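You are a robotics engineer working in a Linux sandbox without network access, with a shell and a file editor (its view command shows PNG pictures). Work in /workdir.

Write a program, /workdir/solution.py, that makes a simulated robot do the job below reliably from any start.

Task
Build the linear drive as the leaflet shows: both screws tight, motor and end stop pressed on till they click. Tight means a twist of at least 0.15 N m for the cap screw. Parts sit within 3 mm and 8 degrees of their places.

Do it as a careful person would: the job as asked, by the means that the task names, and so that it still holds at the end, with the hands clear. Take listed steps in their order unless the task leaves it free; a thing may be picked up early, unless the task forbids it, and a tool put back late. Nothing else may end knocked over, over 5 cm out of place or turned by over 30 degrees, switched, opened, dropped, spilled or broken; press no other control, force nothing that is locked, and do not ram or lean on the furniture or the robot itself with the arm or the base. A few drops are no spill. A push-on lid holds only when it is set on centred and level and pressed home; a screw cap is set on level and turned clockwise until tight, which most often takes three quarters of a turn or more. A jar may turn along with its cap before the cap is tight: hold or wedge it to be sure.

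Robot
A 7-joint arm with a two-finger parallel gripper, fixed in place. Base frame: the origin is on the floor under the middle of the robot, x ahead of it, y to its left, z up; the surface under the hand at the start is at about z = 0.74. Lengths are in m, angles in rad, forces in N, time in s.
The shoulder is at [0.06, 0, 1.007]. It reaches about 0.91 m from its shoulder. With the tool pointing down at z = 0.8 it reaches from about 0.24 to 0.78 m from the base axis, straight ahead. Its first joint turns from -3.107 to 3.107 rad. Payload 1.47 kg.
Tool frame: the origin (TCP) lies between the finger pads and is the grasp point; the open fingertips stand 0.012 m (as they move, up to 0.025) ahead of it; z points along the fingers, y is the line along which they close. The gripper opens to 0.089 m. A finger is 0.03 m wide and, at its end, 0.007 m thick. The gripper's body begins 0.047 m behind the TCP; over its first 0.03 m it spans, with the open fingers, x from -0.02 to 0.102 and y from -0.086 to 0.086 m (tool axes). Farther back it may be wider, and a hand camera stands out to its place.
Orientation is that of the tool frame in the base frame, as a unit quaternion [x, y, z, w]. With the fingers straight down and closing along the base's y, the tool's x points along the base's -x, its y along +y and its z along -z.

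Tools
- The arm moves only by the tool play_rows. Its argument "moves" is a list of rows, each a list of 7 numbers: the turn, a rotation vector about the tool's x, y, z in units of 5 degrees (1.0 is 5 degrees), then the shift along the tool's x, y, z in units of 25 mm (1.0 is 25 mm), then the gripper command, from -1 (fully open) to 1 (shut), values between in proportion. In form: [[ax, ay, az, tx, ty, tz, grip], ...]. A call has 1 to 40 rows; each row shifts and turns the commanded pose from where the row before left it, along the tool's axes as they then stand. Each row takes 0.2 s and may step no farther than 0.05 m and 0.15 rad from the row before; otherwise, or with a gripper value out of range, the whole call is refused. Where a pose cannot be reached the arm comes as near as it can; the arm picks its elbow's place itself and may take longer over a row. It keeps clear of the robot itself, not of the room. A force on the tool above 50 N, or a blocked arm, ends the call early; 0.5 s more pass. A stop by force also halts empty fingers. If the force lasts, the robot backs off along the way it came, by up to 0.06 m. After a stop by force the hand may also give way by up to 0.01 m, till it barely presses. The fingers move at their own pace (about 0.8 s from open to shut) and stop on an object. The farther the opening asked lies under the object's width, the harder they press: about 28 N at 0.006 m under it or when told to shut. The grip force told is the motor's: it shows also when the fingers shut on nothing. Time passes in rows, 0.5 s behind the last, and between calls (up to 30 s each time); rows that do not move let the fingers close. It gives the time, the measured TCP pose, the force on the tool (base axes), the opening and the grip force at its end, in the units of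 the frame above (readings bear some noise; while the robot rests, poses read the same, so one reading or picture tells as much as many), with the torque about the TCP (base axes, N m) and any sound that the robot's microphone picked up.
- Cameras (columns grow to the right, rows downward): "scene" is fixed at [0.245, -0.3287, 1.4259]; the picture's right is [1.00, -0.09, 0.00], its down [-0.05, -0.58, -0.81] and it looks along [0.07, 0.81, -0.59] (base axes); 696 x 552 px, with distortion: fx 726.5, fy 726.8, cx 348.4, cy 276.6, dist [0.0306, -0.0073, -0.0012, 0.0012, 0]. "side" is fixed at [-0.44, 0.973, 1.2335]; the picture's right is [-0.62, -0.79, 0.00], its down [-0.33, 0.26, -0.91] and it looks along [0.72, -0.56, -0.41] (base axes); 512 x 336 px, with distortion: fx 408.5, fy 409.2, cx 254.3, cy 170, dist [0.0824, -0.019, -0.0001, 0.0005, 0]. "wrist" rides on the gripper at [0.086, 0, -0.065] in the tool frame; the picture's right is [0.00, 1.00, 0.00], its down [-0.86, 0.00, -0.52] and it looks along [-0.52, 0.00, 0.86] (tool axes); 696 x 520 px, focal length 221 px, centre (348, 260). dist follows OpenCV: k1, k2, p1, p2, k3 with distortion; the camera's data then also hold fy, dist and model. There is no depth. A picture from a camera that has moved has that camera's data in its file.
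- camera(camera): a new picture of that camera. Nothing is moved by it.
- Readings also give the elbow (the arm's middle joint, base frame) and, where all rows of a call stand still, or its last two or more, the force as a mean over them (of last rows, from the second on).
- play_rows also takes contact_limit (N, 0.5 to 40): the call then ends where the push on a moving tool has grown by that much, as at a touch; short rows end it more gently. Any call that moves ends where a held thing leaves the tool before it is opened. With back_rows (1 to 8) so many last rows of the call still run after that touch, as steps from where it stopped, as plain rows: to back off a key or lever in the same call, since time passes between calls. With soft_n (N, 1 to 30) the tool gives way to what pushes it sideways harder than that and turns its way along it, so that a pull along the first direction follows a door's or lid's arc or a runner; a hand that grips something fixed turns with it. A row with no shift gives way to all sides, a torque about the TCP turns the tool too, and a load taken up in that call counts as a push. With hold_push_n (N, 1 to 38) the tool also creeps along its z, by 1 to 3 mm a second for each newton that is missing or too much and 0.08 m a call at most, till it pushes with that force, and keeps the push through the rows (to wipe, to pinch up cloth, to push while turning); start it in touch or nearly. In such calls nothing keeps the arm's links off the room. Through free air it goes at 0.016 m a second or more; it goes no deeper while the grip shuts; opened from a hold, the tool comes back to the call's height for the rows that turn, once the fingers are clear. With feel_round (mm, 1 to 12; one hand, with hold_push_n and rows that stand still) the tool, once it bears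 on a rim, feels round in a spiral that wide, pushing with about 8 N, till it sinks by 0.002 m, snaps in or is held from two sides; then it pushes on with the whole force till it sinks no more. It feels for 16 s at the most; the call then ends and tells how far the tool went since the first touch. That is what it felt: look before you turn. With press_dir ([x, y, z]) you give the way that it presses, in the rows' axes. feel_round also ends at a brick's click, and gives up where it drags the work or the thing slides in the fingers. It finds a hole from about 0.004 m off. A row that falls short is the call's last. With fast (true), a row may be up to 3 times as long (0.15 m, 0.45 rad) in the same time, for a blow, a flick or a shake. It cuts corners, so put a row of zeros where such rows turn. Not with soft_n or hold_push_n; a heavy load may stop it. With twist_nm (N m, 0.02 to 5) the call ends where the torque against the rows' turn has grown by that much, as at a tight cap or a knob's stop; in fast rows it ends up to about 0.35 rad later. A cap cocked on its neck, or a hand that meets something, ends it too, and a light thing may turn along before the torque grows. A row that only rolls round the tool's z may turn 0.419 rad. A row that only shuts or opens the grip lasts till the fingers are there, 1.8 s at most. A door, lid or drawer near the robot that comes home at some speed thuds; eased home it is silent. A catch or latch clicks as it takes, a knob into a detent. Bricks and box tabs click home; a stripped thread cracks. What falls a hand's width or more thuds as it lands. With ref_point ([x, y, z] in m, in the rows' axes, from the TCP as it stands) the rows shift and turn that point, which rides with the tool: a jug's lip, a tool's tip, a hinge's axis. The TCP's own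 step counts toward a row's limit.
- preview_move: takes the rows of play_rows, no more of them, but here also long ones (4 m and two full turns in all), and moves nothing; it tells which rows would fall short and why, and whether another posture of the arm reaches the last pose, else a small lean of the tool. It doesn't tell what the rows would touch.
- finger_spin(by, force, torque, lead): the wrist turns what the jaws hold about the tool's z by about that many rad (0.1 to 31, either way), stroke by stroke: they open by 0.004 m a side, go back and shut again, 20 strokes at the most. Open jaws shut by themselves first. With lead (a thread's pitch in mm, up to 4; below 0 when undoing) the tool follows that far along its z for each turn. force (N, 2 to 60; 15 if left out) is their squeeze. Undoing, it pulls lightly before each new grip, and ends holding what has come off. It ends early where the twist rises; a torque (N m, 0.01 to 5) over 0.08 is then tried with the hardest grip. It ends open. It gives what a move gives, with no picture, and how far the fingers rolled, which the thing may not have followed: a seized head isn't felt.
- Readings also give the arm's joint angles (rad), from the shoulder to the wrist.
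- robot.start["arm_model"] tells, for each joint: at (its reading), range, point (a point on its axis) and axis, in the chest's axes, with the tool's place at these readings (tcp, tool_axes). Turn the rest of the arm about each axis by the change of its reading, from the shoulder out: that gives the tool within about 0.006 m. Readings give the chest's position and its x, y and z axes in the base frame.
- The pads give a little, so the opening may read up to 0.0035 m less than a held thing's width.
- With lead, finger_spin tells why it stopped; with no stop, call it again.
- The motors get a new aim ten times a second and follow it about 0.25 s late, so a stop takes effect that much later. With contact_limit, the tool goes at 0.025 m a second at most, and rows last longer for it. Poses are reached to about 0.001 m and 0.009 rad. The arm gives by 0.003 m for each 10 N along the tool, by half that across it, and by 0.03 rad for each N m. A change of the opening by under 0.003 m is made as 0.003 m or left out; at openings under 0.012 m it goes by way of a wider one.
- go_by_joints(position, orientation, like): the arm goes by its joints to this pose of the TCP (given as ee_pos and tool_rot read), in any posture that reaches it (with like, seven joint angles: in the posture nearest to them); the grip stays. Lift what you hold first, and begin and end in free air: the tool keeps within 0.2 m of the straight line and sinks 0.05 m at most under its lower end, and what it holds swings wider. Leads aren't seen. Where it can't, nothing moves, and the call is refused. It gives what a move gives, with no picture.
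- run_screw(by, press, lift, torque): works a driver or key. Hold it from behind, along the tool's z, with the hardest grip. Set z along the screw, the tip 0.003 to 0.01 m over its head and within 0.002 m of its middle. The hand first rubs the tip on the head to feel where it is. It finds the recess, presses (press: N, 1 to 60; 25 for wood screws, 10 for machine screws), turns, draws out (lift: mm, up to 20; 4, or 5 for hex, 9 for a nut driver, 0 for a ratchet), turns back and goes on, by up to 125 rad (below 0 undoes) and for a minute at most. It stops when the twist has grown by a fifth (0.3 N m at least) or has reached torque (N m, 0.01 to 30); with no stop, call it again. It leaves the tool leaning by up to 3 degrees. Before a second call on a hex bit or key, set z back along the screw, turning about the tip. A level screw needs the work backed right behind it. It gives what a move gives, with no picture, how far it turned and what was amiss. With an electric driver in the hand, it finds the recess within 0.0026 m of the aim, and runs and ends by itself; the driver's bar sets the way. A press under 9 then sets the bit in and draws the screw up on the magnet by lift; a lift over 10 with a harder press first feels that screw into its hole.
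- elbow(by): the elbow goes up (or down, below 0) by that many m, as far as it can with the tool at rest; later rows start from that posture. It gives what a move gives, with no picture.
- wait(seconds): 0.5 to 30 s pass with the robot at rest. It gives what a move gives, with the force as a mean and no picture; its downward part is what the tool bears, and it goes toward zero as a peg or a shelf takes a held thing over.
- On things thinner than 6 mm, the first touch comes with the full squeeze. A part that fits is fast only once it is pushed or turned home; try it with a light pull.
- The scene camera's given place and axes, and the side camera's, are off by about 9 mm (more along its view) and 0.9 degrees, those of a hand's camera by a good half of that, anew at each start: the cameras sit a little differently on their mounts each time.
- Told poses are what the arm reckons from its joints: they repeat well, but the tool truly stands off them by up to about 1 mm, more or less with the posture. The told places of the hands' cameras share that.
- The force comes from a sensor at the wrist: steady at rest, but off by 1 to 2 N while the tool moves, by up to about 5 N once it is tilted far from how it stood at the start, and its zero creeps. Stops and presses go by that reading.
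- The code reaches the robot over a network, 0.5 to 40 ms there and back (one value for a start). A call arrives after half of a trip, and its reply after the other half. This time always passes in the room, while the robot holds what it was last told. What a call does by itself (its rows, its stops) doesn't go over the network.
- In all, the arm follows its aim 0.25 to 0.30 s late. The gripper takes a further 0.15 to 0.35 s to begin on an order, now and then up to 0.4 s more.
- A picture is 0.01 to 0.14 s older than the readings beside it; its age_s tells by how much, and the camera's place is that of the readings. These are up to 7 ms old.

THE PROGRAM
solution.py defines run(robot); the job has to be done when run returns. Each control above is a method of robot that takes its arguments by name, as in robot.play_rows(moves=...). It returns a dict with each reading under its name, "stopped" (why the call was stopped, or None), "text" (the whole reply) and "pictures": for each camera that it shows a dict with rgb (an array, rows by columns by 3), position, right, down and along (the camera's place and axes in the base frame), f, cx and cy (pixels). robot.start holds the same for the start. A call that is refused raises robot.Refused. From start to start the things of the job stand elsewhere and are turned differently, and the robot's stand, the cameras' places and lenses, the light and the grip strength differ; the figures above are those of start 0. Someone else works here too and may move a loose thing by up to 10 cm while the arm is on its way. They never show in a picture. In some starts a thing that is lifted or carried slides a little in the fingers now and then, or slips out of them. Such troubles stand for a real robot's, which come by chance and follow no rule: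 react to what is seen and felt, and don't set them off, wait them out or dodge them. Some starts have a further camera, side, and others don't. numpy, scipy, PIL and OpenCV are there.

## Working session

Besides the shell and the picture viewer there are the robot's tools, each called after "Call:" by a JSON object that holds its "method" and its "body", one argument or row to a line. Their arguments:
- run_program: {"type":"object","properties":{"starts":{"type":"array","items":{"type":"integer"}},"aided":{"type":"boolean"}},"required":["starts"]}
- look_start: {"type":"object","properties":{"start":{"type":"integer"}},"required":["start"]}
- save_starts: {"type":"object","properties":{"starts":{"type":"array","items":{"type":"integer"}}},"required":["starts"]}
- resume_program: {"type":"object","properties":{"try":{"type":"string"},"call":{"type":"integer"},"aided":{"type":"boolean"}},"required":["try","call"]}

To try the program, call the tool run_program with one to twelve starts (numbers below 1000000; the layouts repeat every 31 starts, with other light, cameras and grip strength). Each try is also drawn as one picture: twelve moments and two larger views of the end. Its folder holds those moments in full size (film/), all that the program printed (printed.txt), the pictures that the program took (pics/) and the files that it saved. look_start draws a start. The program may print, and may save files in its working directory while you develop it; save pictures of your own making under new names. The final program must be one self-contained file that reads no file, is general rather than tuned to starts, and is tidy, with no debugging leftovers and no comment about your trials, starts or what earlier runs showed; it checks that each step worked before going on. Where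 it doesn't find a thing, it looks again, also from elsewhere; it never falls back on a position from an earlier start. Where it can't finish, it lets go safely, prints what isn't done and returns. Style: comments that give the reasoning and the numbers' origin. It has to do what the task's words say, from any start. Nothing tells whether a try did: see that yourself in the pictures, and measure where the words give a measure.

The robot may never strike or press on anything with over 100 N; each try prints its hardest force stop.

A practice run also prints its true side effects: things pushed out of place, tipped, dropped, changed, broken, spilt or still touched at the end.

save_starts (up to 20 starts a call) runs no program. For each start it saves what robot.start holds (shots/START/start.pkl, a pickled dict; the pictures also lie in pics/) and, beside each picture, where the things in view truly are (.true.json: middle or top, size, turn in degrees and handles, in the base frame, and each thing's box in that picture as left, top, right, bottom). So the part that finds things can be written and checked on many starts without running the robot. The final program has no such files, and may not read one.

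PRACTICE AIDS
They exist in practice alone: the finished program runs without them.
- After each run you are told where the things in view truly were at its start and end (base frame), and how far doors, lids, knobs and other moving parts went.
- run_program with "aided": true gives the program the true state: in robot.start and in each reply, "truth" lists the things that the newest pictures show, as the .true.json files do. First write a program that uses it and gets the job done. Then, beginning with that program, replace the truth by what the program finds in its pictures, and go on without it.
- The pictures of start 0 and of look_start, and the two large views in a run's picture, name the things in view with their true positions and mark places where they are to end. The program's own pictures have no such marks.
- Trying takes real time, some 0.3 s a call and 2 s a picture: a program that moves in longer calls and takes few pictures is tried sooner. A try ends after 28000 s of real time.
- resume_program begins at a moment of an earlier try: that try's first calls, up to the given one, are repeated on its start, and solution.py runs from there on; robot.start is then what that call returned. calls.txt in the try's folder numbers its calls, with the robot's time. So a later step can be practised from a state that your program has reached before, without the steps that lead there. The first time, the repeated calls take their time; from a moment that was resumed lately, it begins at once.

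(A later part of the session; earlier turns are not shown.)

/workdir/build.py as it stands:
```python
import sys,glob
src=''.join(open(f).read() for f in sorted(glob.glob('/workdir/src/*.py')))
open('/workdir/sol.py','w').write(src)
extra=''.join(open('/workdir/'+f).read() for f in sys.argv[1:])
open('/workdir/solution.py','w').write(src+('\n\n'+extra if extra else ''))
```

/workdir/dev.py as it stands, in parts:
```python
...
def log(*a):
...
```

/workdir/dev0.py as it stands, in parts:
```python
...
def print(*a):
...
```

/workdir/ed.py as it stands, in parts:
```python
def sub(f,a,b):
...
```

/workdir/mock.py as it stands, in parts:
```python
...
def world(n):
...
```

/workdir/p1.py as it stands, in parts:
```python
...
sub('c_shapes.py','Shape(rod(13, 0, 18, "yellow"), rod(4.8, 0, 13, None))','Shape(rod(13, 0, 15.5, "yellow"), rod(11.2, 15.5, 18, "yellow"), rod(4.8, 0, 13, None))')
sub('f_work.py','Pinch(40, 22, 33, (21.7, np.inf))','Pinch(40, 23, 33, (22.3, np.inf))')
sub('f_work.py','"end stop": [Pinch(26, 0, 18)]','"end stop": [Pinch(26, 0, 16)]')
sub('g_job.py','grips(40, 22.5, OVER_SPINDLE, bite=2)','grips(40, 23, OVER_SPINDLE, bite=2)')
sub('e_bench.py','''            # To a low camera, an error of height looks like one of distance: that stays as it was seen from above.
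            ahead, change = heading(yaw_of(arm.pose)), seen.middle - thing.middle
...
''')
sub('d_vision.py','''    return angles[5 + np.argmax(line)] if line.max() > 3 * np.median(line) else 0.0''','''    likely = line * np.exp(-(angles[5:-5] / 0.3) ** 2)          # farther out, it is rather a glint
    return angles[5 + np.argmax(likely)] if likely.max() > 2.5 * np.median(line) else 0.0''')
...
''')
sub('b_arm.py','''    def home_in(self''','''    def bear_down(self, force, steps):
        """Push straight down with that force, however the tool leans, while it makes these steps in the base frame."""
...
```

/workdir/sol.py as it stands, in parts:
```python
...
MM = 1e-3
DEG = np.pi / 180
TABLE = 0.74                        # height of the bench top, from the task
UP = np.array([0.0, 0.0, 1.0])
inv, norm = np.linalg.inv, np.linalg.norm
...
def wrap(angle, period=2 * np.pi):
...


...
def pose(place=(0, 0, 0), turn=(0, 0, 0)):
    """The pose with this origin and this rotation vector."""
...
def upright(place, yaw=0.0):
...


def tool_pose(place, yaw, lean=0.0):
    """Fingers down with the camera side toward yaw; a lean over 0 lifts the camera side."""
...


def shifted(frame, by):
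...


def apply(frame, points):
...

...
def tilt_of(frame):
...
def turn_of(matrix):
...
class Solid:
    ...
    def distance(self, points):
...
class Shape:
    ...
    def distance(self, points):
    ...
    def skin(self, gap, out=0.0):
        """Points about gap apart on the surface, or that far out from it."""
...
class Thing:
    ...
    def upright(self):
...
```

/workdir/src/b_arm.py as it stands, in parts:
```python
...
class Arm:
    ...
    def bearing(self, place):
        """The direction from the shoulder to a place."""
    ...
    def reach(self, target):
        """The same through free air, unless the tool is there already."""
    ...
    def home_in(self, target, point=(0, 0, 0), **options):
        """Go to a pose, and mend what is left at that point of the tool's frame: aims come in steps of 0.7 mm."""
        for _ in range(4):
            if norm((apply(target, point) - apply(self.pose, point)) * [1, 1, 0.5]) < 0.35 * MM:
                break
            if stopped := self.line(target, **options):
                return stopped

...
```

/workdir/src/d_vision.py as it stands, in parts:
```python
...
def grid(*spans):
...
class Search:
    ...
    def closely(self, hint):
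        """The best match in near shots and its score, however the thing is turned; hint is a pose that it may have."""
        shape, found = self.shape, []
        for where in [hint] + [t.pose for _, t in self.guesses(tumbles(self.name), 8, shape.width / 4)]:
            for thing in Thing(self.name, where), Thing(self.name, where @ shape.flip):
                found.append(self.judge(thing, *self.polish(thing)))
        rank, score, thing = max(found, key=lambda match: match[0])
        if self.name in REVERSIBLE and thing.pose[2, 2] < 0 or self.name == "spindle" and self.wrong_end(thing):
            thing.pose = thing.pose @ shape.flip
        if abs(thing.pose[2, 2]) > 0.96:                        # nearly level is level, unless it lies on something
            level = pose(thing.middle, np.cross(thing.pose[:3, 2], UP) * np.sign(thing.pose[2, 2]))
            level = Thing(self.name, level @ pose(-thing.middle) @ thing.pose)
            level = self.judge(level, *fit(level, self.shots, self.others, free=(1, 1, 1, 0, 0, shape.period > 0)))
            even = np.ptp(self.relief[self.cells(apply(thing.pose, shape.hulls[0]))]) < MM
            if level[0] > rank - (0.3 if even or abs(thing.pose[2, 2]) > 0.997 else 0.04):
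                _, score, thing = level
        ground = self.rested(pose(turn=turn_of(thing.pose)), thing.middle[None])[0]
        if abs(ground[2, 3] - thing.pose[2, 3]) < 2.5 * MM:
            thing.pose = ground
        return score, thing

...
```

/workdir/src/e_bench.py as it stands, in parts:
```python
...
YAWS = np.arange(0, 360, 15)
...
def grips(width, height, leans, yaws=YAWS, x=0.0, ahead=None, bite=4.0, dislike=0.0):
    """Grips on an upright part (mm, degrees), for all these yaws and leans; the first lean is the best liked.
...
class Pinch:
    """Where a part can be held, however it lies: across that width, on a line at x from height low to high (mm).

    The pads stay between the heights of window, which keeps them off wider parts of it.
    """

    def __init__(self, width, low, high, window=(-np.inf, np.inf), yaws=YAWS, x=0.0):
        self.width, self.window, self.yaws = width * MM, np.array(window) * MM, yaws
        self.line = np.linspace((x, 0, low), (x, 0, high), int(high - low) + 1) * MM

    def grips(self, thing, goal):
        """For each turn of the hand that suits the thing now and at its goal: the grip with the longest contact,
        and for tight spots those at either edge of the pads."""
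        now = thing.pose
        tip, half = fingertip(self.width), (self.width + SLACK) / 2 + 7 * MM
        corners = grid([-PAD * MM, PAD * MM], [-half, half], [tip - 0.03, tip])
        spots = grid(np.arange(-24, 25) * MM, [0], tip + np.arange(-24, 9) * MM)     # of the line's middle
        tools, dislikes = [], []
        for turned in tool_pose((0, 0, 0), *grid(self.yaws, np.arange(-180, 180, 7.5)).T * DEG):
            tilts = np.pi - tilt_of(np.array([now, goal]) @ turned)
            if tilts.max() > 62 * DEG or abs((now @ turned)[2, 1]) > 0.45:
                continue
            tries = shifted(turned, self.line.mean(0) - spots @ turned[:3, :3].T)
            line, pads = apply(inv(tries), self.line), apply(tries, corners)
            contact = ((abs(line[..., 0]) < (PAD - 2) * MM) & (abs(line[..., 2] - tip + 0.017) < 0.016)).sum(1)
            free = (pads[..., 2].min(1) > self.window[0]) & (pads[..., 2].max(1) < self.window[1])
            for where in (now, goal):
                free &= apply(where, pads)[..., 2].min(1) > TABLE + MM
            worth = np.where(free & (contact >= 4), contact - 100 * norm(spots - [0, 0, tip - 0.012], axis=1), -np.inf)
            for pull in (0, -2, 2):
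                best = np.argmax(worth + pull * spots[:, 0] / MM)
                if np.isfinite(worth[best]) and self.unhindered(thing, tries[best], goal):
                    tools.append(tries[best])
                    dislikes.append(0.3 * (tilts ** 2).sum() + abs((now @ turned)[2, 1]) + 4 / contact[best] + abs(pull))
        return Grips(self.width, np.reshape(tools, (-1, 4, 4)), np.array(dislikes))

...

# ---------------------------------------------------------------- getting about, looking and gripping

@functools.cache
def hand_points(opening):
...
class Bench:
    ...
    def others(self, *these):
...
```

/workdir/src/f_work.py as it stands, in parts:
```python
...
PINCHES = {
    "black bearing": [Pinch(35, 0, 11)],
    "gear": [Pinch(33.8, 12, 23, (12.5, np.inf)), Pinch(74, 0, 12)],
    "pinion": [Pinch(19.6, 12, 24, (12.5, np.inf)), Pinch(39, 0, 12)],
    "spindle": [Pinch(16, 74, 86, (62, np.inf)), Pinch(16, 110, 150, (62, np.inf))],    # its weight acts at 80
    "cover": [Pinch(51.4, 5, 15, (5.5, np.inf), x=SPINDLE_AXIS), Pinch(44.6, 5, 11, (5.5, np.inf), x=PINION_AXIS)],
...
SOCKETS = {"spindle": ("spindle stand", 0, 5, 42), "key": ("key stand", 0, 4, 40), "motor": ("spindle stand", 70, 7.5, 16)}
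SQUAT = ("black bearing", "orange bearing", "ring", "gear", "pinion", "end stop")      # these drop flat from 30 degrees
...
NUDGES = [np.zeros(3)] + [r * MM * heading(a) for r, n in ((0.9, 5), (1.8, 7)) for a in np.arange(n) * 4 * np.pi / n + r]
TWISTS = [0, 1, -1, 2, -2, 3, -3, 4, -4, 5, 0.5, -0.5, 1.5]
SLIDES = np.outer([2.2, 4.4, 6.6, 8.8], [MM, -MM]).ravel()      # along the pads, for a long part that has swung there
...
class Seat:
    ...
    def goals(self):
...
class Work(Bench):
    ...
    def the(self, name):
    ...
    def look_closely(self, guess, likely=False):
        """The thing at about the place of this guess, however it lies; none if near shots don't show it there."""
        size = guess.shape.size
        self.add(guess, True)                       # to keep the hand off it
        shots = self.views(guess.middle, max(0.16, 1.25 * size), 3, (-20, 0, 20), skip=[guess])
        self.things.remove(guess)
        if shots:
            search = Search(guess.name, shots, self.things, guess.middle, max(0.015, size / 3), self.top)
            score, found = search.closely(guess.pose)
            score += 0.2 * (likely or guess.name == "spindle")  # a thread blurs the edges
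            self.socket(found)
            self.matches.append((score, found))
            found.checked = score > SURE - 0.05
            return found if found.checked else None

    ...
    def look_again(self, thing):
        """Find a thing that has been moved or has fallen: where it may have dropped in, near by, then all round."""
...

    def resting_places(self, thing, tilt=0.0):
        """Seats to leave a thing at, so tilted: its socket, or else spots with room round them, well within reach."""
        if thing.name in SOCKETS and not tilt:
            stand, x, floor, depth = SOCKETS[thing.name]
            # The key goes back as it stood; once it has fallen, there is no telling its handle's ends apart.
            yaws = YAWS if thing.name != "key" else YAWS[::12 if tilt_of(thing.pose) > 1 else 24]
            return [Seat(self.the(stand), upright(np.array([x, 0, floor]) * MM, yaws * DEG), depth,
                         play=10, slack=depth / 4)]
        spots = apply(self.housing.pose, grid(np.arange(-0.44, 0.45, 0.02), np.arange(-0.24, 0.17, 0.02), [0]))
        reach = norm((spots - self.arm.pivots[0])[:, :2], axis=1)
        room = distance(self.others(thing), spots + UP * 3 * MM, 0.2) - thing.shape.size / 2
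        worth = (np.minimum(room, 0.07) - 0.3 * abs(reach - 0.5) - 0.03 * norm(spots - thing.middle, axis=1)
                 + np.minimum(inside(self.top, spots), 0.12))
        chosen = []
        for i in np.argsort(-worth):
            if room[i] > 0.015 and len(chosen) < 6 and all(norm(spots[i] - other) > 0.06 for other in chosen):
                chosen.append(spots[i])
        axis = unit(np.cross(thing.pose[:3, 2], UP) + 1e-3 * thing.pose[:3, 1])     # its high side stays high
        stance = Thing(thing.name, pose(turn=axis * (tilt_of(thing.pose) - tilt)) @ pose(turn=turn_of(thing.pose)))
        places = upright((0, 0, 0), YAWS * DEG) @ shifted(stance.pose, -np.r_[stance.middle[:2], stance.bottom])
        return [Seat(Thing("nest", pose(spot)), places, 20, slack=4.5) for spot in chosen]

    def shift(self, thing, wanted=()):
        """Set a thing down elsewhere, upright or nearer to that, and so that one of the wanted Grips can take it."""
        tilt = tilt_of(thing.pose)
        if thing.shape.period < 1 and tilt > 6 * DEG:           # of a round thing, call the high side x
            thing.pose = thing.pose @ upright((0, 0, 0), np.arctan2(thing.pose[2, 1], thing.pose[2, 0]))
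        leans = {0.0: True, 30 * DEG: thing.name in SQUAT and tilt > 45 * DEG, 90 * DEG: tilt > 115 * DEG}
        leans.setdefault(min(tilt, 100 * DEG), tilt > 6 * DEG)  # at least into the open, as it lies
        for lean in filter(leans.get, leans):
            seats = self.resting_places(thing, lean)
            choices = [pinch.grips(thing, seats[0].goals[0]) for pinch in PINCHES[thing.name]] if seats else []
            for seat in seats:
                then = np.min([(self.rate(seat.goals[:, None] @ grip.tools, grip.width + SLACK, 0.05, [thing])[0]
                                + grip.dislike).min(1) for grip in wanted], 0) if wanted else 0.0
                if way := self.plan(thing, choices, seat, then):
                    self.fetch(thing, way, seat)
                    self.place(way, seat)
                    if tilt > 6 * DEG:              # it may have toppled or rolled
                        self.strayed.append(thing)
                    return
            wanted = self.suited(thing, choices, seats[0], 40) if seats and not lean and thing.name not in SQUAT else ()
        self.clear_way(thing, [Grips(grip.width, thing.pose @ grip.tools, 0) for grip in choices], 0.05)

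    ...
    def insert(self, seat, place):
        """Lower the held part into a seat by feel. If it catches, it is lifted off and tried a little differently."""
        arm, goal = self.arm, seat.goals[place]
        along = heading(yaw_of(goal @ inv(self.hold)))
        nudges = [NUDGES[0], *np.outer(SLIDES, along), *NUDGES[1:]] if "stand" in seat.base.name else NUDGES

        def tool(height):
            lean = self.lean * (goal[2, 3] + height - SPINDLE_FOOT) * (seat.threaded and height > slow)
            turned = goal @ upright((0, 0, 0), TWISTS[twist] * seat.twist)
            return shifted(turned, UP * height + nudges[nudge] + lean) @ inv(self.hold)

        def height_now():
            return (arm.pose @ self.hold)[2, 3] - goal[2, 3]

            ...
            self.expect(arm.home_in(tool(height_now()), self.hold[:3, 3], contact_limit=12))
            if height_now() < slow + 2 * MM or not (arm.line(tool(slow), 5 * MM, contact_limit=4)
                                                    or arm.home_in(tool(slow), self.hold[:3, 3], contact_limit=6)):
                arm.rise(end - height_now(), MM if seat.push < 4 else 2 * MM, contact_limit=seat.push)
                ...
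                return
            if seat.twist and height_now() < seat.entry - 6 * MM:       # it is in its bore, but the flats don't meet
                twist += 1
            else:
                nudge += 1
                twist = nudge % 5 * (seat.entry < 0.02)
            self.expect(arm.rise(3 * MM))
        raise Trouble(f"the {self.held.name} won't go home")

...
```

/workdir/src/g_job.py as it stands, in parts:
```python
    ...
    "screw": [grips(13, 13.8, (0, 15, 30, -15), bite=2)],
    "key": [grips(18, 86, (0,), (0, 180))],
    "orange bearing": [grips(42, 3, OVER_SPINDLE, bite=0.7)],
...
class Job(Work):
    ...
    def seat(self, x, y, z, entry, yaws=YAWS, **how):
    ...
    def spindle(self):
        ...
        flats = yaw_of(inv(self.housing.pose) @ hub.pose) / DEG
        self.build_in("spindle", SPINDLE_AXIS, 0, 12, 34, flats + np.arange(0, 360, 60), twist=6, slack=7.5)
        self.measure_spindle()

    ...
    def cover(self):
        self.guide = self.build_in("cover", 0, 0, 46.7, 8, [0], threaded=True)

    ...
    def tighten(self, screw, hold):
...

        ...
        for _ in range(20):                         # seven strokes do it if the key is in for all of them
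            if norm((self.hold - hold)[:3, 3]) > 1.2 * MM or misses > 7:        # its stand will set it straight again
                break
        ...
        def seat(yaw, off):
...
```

```bash
cd /workdir && sed -i "s/03\[56\]_/03[568]_/" t34.py && python build.py && python t34.py && python t35.py; grep -h -A1 "pick spindle" runs/03[568]_*/log.txt | grep picked | cut -d'(' -f2 | cut -d'|' -f1 | tr '\n' ';'; echo; python t45.py 038_start161 320 411 "cover,spindle,gear hou" s | cut -c1-200 | head -30
```

```text
524
black bearing   n 36 fwd 0.3+-0.5 side -0.0+-0.5 yaw 0.0+-0.0 share 0.71
gear            n 35 fwd 0.3+-0.4 side 0.0+-0.5 yaw -0.1+-0.3 share 0.87
pinion          n 35 fwd 0.4+-0.5 side 0.1+-0.5 yaw 0.0+-0.3 share 0.82
spindle         n 37 fwd 0.4+-1.2 side -0.0+-0.5 yaw 0.0+-0.0 share 0.57
cover           n 57 fwd 0.3+-0.6 side 0.0+-0.5 yaw -0.0+-0.3 share 0.72
screw           n 62 fwd 0.5+-0.5 side -0.1+-0.5 yaw 0.0+-0.0 share 0.74
key             n 55 fwd 0.3+-0.5 side 0.0+-0.4 yaw -0.1+-0.4 share 0.83
orange bearing  n 30 fwd 0.0+-0.6 side 0.1+-0.4 yaw 0.0+-0.0 share 0.67
ring            n 28 fwd 0.1+-0.6 side -0.1+-0.5 yaw 0.0+-0.0 share 0.82
half nut        n 66 fwd 0.0+-0.6 side -0.1+-0.6 yaw 0.4+-3.6 share 0.82
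carriage        n 27 fwd -0.5+-0.5 side 0.1+-0.5 yaw -0.4+-0.8 share 0.65
motor           n 30 fwd 0.2+-0.5 side 0.1+-0.4 yaw 0.0+-0.0 share 0.76
end stop        n 26 fwd 0.1+-0.6 side -0.0+-0.4 yaw 0.0+-0.0 share 0.81
1.9 -1.0 -0.0;0.7 0.8 -0.0;-0.5 -0.4 0.0;-1.3 1.4 0.0;1.5 -0.6 -0.0;1.2 -0.0 -0.0;-0.7 1.2 -0.0;-1.3 -1.2 0.0;-0.7 1.3 -0.0;1.1 -2.4 -0.0;1.0 1.0 -0.0;-0.4 -2.0 0.0;1.7 0.0 0.0;-1.2 1.5 0.0;0.0 -1.4 0.0;0.4 -1.4 -0.0;0.7 -1.8 0.0;0.5 0.1 -0.0;-2.3 -0.0 0.0;-0.4 -0.4 -0.0;-0.2 1.4 0.0;1.7 -1.8 -0.0;0.3 1.6 0.0;-1.8 0.7 0.0;-1.2 1.2 -0.0;-1.2 0.9 -0.0;1.6 -0.0 0.0;-1.0 -0.3 0.0;1.6 0.2 -0.0;-0.5 1.1 0.0;-0.0 0.9 0.0;1.6 0.8 -0.0;0.1 1.4 -0.0;1.5 0.6 0.0;0.8 -0.0 0.0;
   cam [('short thread', [0.531, 0.021, 0.842], -23.0, 1), ('blue housing', [0.529, 0.0, 0.945], -91.0, 3), ('gear housing', [0.53, 0.0, 0.77], -90.0, 0)]
   336 {'contact_limit': 5} 9 [0.5235, -0.0406, 0.8224] yaw -129 [0.0, -0.8, -2.2]  stopped in row 6: 
   cam [('short thread', [0.531, 0.021, 0.842], -23.0, 1), ('blue housing', [0.53, 0.0, 0.801], -91.0, 1), ('gear housing', [0.53, 0.0, 0.77], -90.0, 0)]
   341 {'contact_limit': 5} 8 [0.5239, -0.0393, 0.8231] yaw -129 [-0.2, -0.7, -0.2]  stopped in row 4: 
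   cam [('short thread', [0.531, 0.021, 0.842], -23.0, 1), ('blue housing', [0.53, 0.001, 0.801], -91.0, 0), ('gear housing', [0.53, 0.0, 0.77], -90.0, 0)]
   346 {'contact_limit': 5} 8 [0.5233, -0.0396, 0.8231] yaw -129 [-0.8, 0.1, -1.2]  stopped in row 4: 
   cam [('short thread', [0.531, 0.021, 0.842], -23.0, 1), ('blue housing', [0.53, 0.001, 0.801], -91.0, 0), ('gear housing', [0.53, 0.0, 0.77], -90.0, 0)]
   353 {'contact_limit': 5} 8 [0.5244, -0.0406, 0.8232] yaw -129 [-0.4, 0.3, -1.6]  stopped in row 4: 
   cam [('short thread', [0.531, 0.021, 0.842], -23.0, 1), ('blue housing', [0.531, 0.0, 0.802], -91.0, 0), ('gear housing', [0.53, 0.0, 0.77], -90.0, 0)]
   360 {'contact_limit': 5} 8 [0.5236, -0.0391, 0.8232] yaw -129 [-0.3, 0.0, -1.7]  stopped in row 5: 
   cam [('short thread', [0.531, 0.021, 0.842], -23.0, 1), ('blue housing', [0.53, 0.001, 0.802], -91.0, 0), ('gear housing', [0.53, 0.0, 0.77], -90.0, 0)]
   365 {'contact_limit': 5} 8 [0.5233, -0.0405, 0.8194] yaw -129 [-0.6, 0.1, -1.5]  stopped in row 7: 
   cam [('short thread', [0.531, 0.021, 0.842], -23.0, 1), ('blue housing', [0.53, 0.0, 0.799], -91.0, 3), ('gear housing', [0.53, 0.0, 0.77], -90.0, 0)]
   371 {'contact_limit': 5} 6 [0.5244, -0.0377, 0.8242] yaw -129 [-1.1, -1.8, -0.3]  stopped in row 3: 
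   cam [('short thread', [0.531, 0.02, 0.842], -23.0, 1), ('blue housing', [0.53, 0.002, 0.802], -90.0, 0), ('gear housing', [0.53, 0.0, 0.77], -90.0, 0)]
   376 {'contact_limit': 5} 8 [0.5231, -0.0397, 0.8235] yaw -129 [1.3, 0.8, -0.9]  stopped in row 5: 
   cam [('short thread', [0.531, 0.021, 0.842], -23.0, 1), ('blue housing', [0.529, 0.0, 0.801], -91.0, 0), ('gear housing', [0.53, 0.0, 0.77], -90.0, 0)]
   381 {'contact_limit': 5} 7 [0.5253, -0.0406, 0.8241] yaw -129 [-0.3, 0.3, -1.7]  stopped in row 4: 
   cam [('short thread', [0.531, 0.021, 0.842], -23.0, 1), ('blue housing', [0.531, -0.001, 0.802], -91.0, 0), ('gear housing', [0.53, 0.0, 0.77], -90.0, 0)]
   388 {'contact_limit': 5} 8 [0.5254, -0.0375, 0.8248] yaw -129 [-0.4, -0.1, -1.7]  stopped in row 4: 
   cam [('short thread', [0.531, 0.02, 0.842], -23.0, 1), ('blue housing', [0.532, 0.002, 0.803], -91.0, 0), ('gear housing', [0.53, 0.0, 0.77], -90.0, 0)]
   395 {'contact_limit': 5} 8 [0.5232, -0.0382, 0.8222] yaw -129 [0.3, -0.8, -0.6]  stopped in row 6: 
   cam [('short thread', [0.531, 0.02, 0.842], -23.0, 1), ('blue housing', [0.529, 0.001, 0.799], -91.0, 3), ('gear housing', [0.53, 0.0, 0.77], -90.0, 0)]
   402 {'contact_limit': 5} 6 [0.5246, -0.0406, 0.8216] yaw -129 [-0.3, 0.7, -1.6]  stopped in row 4: 
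   cam [('short thread', [0.531, 0.02, 0.842], -23.0, 1), ('blue housing', [0.53, 0.0, 0.799], -90.0, 3), ('gear housing', [0.53, 0.0, 0.77], -90.0, 0)]
   409 {'contact_limit': 5} 6 [0.5256, -0.0408, 0.823] yaw -129 [-1.6, -0.1, -0.8]  stopped in row 3: 
   cam [('short thread', [0.531, 0.02, 0.842], -23.0, 1), ('blue housing', [0.532, 0.0, 0.8], -89.0, 2), ('gear housing', [0.53, 0.0, 0.77], -90.0, 0)]
```

```bash
cd /workdir && cat > t46.py <<'E'
import glob,re,collections,sys
C=collections.defaultdict(list)
for f in sorted(glob.glob('runs/%s_*/log.txt'%sys.argv[1])):
    name=None;n=0
    for l in open(f):
        m=re.search(r' pick ([a-z ]+) \[',l)
        if m: name=m.group(1);n=0
        if 'hold err' in l: n+=1
        if 'inserted' in l and name!='key': C[name].append(str(n-1));n=0
        if "won't go home" in l and '!!' in l: C[name].append('X');n=0
for k,v in C.items(): print(k,*v)
E
python t46.py "03[568]"
```

```text
black bearing 2 0 0 2 0 1 0 0 0 0 1 0 0 0 0 0 0 1 0 2 2 0 0 0 0 0 0 0 0 0 0 0 0
gear 0 0 0 0 0 0 0 0 0 0 0 0 0 0 0 0 0 0 0 0 0 0 0 0 0 0 0 0 0 0 0 0 0
pinion 0 0 0 0 2 0 2 0 0 3 2 2 0 0 0 0 0 0 0 0 0 0 0 2 2 3 0 0 0 0 0 0 2
spindle 0 0 0 0 1 0 0 0 0 0 0 0 0 0 7 0 0 0 0 0 0 0 7 X 0 X 0 3 0 0 0 0 0 0 0 0 0
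cover 0 2 0 0 0 0 0 5 0 0 0 2 0 0 0 0 0 3 0 0 0 2 0 0 0 2 0 0 0 0 2 0 3 0 1 0 X 0 0 0 0 0 1 0 0 2 5 0 0 0 0 0 0
screw 0 0 0 0 0 0 0 0 0 0 1 0 0 0 0 0 0 0 0 0 0 0 0 0 10 3 0 0 0 0 0 0 0 0 0 0 0 0 2 0 0 0 0 0 0 0 0 0 0 1 0 0 0 0 0 0 0 0 0 0 0 0 0 0 0 0
orange bearing 0 X 0 0 0 X 0 0 0 0 0 0 0 0 0 0 0 0 0 0 0 0 0 0 0 1 0 0 0 0
ring 0 0 0 0 0 0 0 0 0 0 0 0 0 0 0 0 0 0 0 0 0 0 0 0 0 0
half nut 0 0 0 0 0 4 0 0 0 0 0 2 0 0 0 0 0 0 0 0 0 0 0 0 0 0 0 0 0 0 0 0 0 0 0 0 0 0 0 0 0 0 0 0 0 0 0 0 0 0 0 0 0 0 0 0 0 0 0 0 0 0 0 0 0
carriage 0 0 0 0 0 0 0 0 0 0 0 0 0 0 0 0 0 0 2 0 0 0 0 0 0
motor 0 0 2 0 0 2 2 0 0 0 2 0 0 0 0 0 0 0 0 3 2 0 0 0 0 0 2 0 0
end stop 0 0 0 1 0 0 0 0 0 0 0 0 0 0 0 0 0 0 0 0 0 0 0 0 0 0 1
key X X
```

```bash
cd /workdir && cat > p2.py <<'E'
from ed import sub
# arm: home_in also mends the turn
sub('b_arm.py','''            if norm((apply(target, point) - apply(self.pose, point)) * [1, 1, 0.5]) < 0.35 * MM:
                break''','''            miss = norm((apply(target, point) - apply(self.pose, point)) * [1, 1, 0.5])
            if miss < 0.35 * MM and norm(turn_of(target @ inv(self.pose))) < 0.6 * DEG:
                break''')
# pinches in any frame, cages
sub('e_bench.py','''    The pads stay between the heights of window, which keeps them off wider parts of it.
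    """

    def __init__(self, width, low, high, window=(-np.inf, np.inf), yaws=YAWS, x=0.0):
        self.width, self.window, self.yaws = width * MM, np.array(window) * MM, yaws
        self.line = np.linspace((x, 0, low), (x, 0, high), int(high - low) + 1) * MM
''','''    The pads stay between the heights of window, which keeps them off wider parts of it. The line and the hand's
    yaws are meant in the part's frame, or in a frame that is given in that.
    """

    def __init__(self, width, low, high, window=(-np.inf, np.inf), yaws=YAWS, x=0.0, frame=np.eye(4)):
        self.width, self.window = width * MM, np.array(window) * MM
        self.line = apply(frame, np.linspace((x, 0, low), (x, 0, high), int(high - low) + 1) * MM)
        self.turns = pose(turn=turn_of(frame)) @ tool_pose((0, 0, 0), *grid(yaws, np.arange(-180, 180, 7.5)).T * DEG)
''')
sub('e_bench.py','''        for turned in tool_pose((0, 0, 0), *grid(self.yaws, np.arange(-180, 180, 7.5)).T * DEG):''','''        for turned in self.turns:''')
sub('e_bench.py','''

# ---------------------------------------------------------------- getting about''','''

def cages(thing):
    """Pinches across a thing's whole outline as it lies, from every side. Such a grip may turn it as it closes."""
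    found = []
    for yaw in np.arctan2(thing.pose[1, 2], thing.pose[0, 2]) + np.arange(0, 180, 22.5) * DEG:
        frame = inv(thing.pose) @ upright(thing.middle, yaw)
        hull = apply(inv(frame), np.vstack(thing.shape.hulls)) / MM
        (_, left, low), (_, right, high) = hull.min(0), hull.max(0)
        if right - left < 78:
            found.append(Pinch(right - left, low, high, yaws=(0, 180), frame=frame @ pose((0, (left + right) / 2 * MM, 0))))
    return found


# ---------------------------------------------------------------- getting about''')
sub('d_vision.py','''        if abs(ground[2, 3] - thing.pose[2, 3]) < 2.5 * MM:
            thing.pose = ground
''','''        near = abs(ground[2, 3] - thing.pose[2, 3]) < 2.5 * MM
        thing.pose = ground if near else shifted(thing.pose, UP * max(TABLE - thing.bottom, 0))
''')
sub('f_work.py','3, (-20, 0, 20), skip=[guess])','3, (-20, 0, 20, 45), skip=[guess])')
sub('f_work.py','''    def resting_places(self, thing, tilt=0.0):
        """Seats to leave a thing at, so tilted: its socket, or else spots with room round them, well within reach."""
        if thing.name in SOCKETS and not tilt:''','''    def resting_places(self, thing, tilt=0.0, roll=0.0):
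        """Seats to leave a thing at, so tilted and rolled: its socket, or spots with room round them, well in reach."""
        if thing.name in SOCKETS and not tilt:''')
sub('f_work.py','''        stance = Thing(thing.name, pose(turn=axis * (tilt_of(thing.pose) - tilt)) @ pose(turn=turn_of(thing.pose)))
''','''        stance = Thing(thing.name, pose(turn=axis * (tilt_of(thing.pose) - tilt)) @ thing.pose @ pose(turn=UP * roll))
''')
sub('f_work.py','''        leans = {0.0: True, 30 * DEG: thing.name in SQUAT and tilt > 45 * DEG, 90 * DEG: tilt > 115 * DEG}
        leans.setdefault(min(tilt, 100 * DEG), tilt > 6 * DEG)  # at least into the open, as it lies
        for lean in filter(leans.get, leans):
            seats = self.resting_places(thing, lean)
            choices = [pinch.grips(thing, seats[0].goals[0]) for pinch in PINCHES[thing.name]] if seats else []
''','''        pinches, on_its_face = PINCHES[thing.name], thing.name == "half nut" and thing.pose[2, 0] > 0.8
        stages = [(True, 0.0, 0.0, pinches), (thing.name in SQUAT and tilt > 45 * DEG, 30 * DEG, 0.0, pinches),
                  (tilt > 115 * DEG, 90 * DEG, 0.0, pinches),
                  *[(on_its_face, tilt, roll * DEG, cages(thing)) for roll in (90, -90)],     # it rolls onto its back
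                  (tilt > 6 * DEG, min(tilt, 100 * DEG), 0.0, pinches),         # at least into the open, as it lies
                  (tilt > 6 * DEG, tilt, 0.0, cages(thing))]
        for _, lean, roll, pinches in (stage for stage in stages if stage[0]):
            seats = self.resting_places(thing, lean, roll)
            choices = [pinch.grips(thing, seats[0].goals[0]) for pinch in pinches] if seats else []
''')
# insertion
sub('f_work.py','TWISTS = [0, 1, -1, 2, -2, 3, -3, 4, -4, 5, 0.5, -0.5, 1.5]','TWISTS = [0, *np.outer(range(1, 8), [1, -1]).ravel()]')
sub('f_work.py','''        nudges = [NUDGES[0], *np.outer(SLIDES, along), *NUDGES[1:]] if "stand" in seat.base.name else NUDGES
''','''        nudges = [NUDGES[0], *np.outer(SLIDES, along), *NUDGES[1:]] if seat.entry > 0.03 else NUDGES
''')
sub('f_work.py','''            if seat.twist and height_now() < seat.entry - 6 * MM:       # it is in its bore, but the flats don't meet
''','''            if seat.twist and 0.015 < height_now() < seat.entry - 6 * MM:       # in its bore, but the flats don't meet
''')
sub('f_work.py','''                twist = nudge % 5 * (seat.entry < 0.02)
''','''                twist = nudge % 5 if seat.entry < 0.02 else twist
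''')
sub('g_job.py','twist=6, slack=7.5)','twist=4.2, push=3, slack=7.5)')
sub('g_job.py','''46.7, 8, [0], threaded=True)''','''46.7, 8, [0], twist=0.6, threaded=True)''')
sub('g_job.py','"key": [grips(18, 86, (0,), (0, 180))]','"key": [grips(18, 80, (0,), (0, 180))]')
sub('g_job.py','> 1.2 * MM or misses > 7:        # its stand will set it straight again','> 6 * MM or misses > 7:          # its stand will set it straight again')
E
python p2.py && python build.py && cat > t47.py <<'E'
from mock import *
ST={'black bearing':[(0,0),(90,0)],'orange bearing':[(0,0),(90,0)],'ring':[(0,0),(90,0)],'gear':[(0,0),(180,0),(152,0)],'pinion':[(0,0),(180,0),(130,0),(90,0)],'spindle':[(89,0)],
 'cover':[(0,0)],'screw':[(0,0),(75,0),(89,0),(180,0)],'key':[(90,90),(98,0),(94,90)],'half nut':[(0,0),(180,0),(90,0),(90,180)],'carriage':[(0,0),(180,0),(90,0),(90,25)],'motor':[(90,0)],'end stop':[(0,0),(90,0),(180,0)]}
rng=np.random.default_rng(int(sys.argv[1]));rmin,rmax,gap=eval(sys.argv[4])
for name in sys.argv[2].split(','):
 for tl,spin in (eval(sys.argv[5]) if len(sys.argv)>5 else ST[name]):
  for k in range(int(sys.argv[3])):
    n=int(rng.integers(31));j=world(n);t=[x for x in j.things if x.name==name][0]
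    for _ in range(5000):
        p=apply(j.housing.pose,(rng.uniform(-.42,.42),rng.uniform(-.24,.25),0));yaw=rng.uniform(0,6.28)
        t.pose=pose(p)@upright((0,0,0),yaw)@pose(turn=(0,(tl+rng.normal()*1.5*(tl%180>0))*DEG,0))@upright((0,0,0),spin*DEG)@pose(-t.shape.middle);t.pose=shifted(t.pose,UP*(TABLE-t.bottom))
        d=distance(j.others(t),apply(t.pose,t.shape.skin(.003)),.2).min()
        if 0<d<gap and rmin<norm(p[:2]-j.arm.pivots[0][:2])<rmax and apply(inv(j.the('leaflet').pose),p)[1]<0: break
    near=min(j.others(t),key=lambda o:distance([o],apply(t.pose,t.shape.skin(.003)),.2).min()).name
    t0=time.time();out=[];sol.print=lambda *a:out.append('['+a[0][14:]+']');ok=0
    try:
        for i in range(6):
            j.shift(t)
            if name=='half nut' and abs(t.pose[2,1])>.9: t.pose=t.pose@upright((0,0,0),np.pi/2*np.sign(-t.pose[2,1]));t.pose=shifted(t.pose,UP*(TABLE-t.bottom))
            if t in j.strayed: j.look_again(t)
            out.append('%.0f'%(tilt_of(t.pose)/DEG))
            if tilt_of(t.pose)<.1: ok=1;break
    except (Trouble,Stuck) as e: out.append(str(e))
    print('ok  ' if ok else 'FAIL',name,tl,spin,'L%d r %.2f'%(n,norm(p[:2]-j.arm.pivots[0][:2])),'rel %4.0f'%(wrap(yaw-j.arm.bearing(p))/DEG),'%s %.0f'%(near,d*1e3),*j.out,*out,'%.0fs'%(time.time()-t0),flush=True)
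E
(timeout 500 python t47.py 1 "half nut" 4 ".3,.75,.2" "[(90,180),(90,0),(180,0)]" > a.txt 2>&1 &); timeout 500 python t47.py 2 screw 6 ".76,.86,.2" "[(75,0),(89,0)]" > b.txt 2>&1; cat a.txt b.txt
```

```text
ok   half nut 90 180 L14 r 0.44 rel  -46 screw 45 >half:1.8 >half:0.9 91 0 9s
ok   half nut 90 180 L15 r 0.72 rel   90 leaflet 32 >half:1.8 >half:0.9 91 0 56s
ok   half nut 90 180 L2 r 0.60 rel  -27 cover 5 >half:3.7 >half:0.9 90 0 68s
ok   half nut 90 180 L0 r 0.45 rel   -1 half nut 3 >half:2.1 >half:0.9 90 0 17s
ok   half nut 90 0 L9 r 0.68 rel  172 spindle stand 43 >half:1.0 >half:0.9 91 0 29s
ok   half nut 90 0 L3 r 0.70 rel   83 gear 56 >half:1.3 >half:0.9 90 0 65s
ok   half nut 90 0 L14 r 0.64 rel   53 spindle stand 21 >half:0.9 >half:0.9 89 0 19s
ok   half nut 90 0 L19 r 0.43 rel   37 key stand 23 >half:1.3 >half:0.9 88 0 19s
FAIL half nut 180 0 L20 r 0.70 rel -106 spindle stand 11 >half:1.2 there is no free way for the hand 38s
ok   half nut 180 0 L26 r 0.70 rel -117 cover 22 >half:0.3 >half:1.2 >half:1.1 >half:1.1 180 100 100 0 22s
ok   half nut 180 0 L17 r 0.57 rel  101 end stop 31 >half:1.3 >half:1.1 >half:1.0 100 100 0 10s
ok   half nut 180 0 L18 r 0.71 rel  -89 orange bearing 9 >half:1.2 >half:1.3 >half:1.3 >half:2.0 180 100 100 0 46s
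ok   screw 75 0 L25 r 0.76 rel  -36 leaflet 5 >scre:2.3 >scre:1.0 78 0 46s
ok   screw 75 0 L8 r 0.80 rel   82 leaflet 91 >scre:1.6 >scre:1.0 75 0 81s
ok   screw 75 0 L9 r 0.83 rel  -67 cover 9 >scre:1.3 >scre:0.9 74 0 69s
ok   screw 75 0 L25 r 0.80 rel  145 cover 11 >scre:1.0 0 52s
ok   screw 75 0 L7 r 0.79 rel   93 leaflet 25 >scre:0.8 >scre:1.1 74 0 59s
ok   screw 75 0 L30 r 0.77 rel  -45 cover 12 >scre:1.9 >scre:0.9 74 0 48s
ok   screw 89 0 L27 r 0.76 rel  -13 cover 22 >scre:1.7 >scre:1.1 89 0 36s
ok   screw 89 0 L23 r 0.82 rel  123 leaflet 29 >scre:1.2 >scre:1.9 87 0 19s
ok   screw 89 0 L10 r 0.84 rel -127 leaflet 2 >scre:2.1 >scre:1.2 88 0 46s
ok   screw 89 0 L20 r 0.76 rel   31 cover 17 >scre:1.9 >scre:1.2 89 0 11s
ok   screw 89 0 L1 r 0.79 rel  165 leaflet 45 >scre:1.2 0 14s
ok   screw 89 0 L2 r 0.77 rel -160 leaflet 21 >scre:1.7 >scre:1.2 89 0 14s
```

```bash
cd /workdir && wc -l src/* && ls runs | tail -5 && cat xf.py
```

```text
    78 src/a_base.py
   130 src/b_arm.py
   238 src/c_shapes.py
   490 src/d_vision.py
   330 src/e_bench.py
   409 src/f_work.py
   336 src/g_job.py
  2011 total
038_start168
038_start170
038_start171
038_start172
038_start173
# ---- forced branches (dev only)
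_S=int(_os.getcwd().split('start')[1].split('_')[0]) if 'runs' in _os.getcwd() else -1
if _S in (160,164,170):
    _inst=Work.install
    def _inst2(s,name,seat,choices,midway=None,finish=None):
        if name=='motor': log('   FORCED no press in fingers');finish=None
        return _inst(s,name,seat,choices,midway,finish)
    Work.install=_inst2
if _S in (161,165,171):
    _ins=Work.insert
    def _ins2(s,seat,place):
        _ins(s,seat,place)
        if s.held.name=='orange bearing':
            log('   FORCED orange aside');s.arm.rise(5*MM,MM);s.arm.line(shifted(s.arm.pose,s.arm.pose[:3,1]*1.5*MM),contact_limit=6)
    Work.insert=_ins2
```

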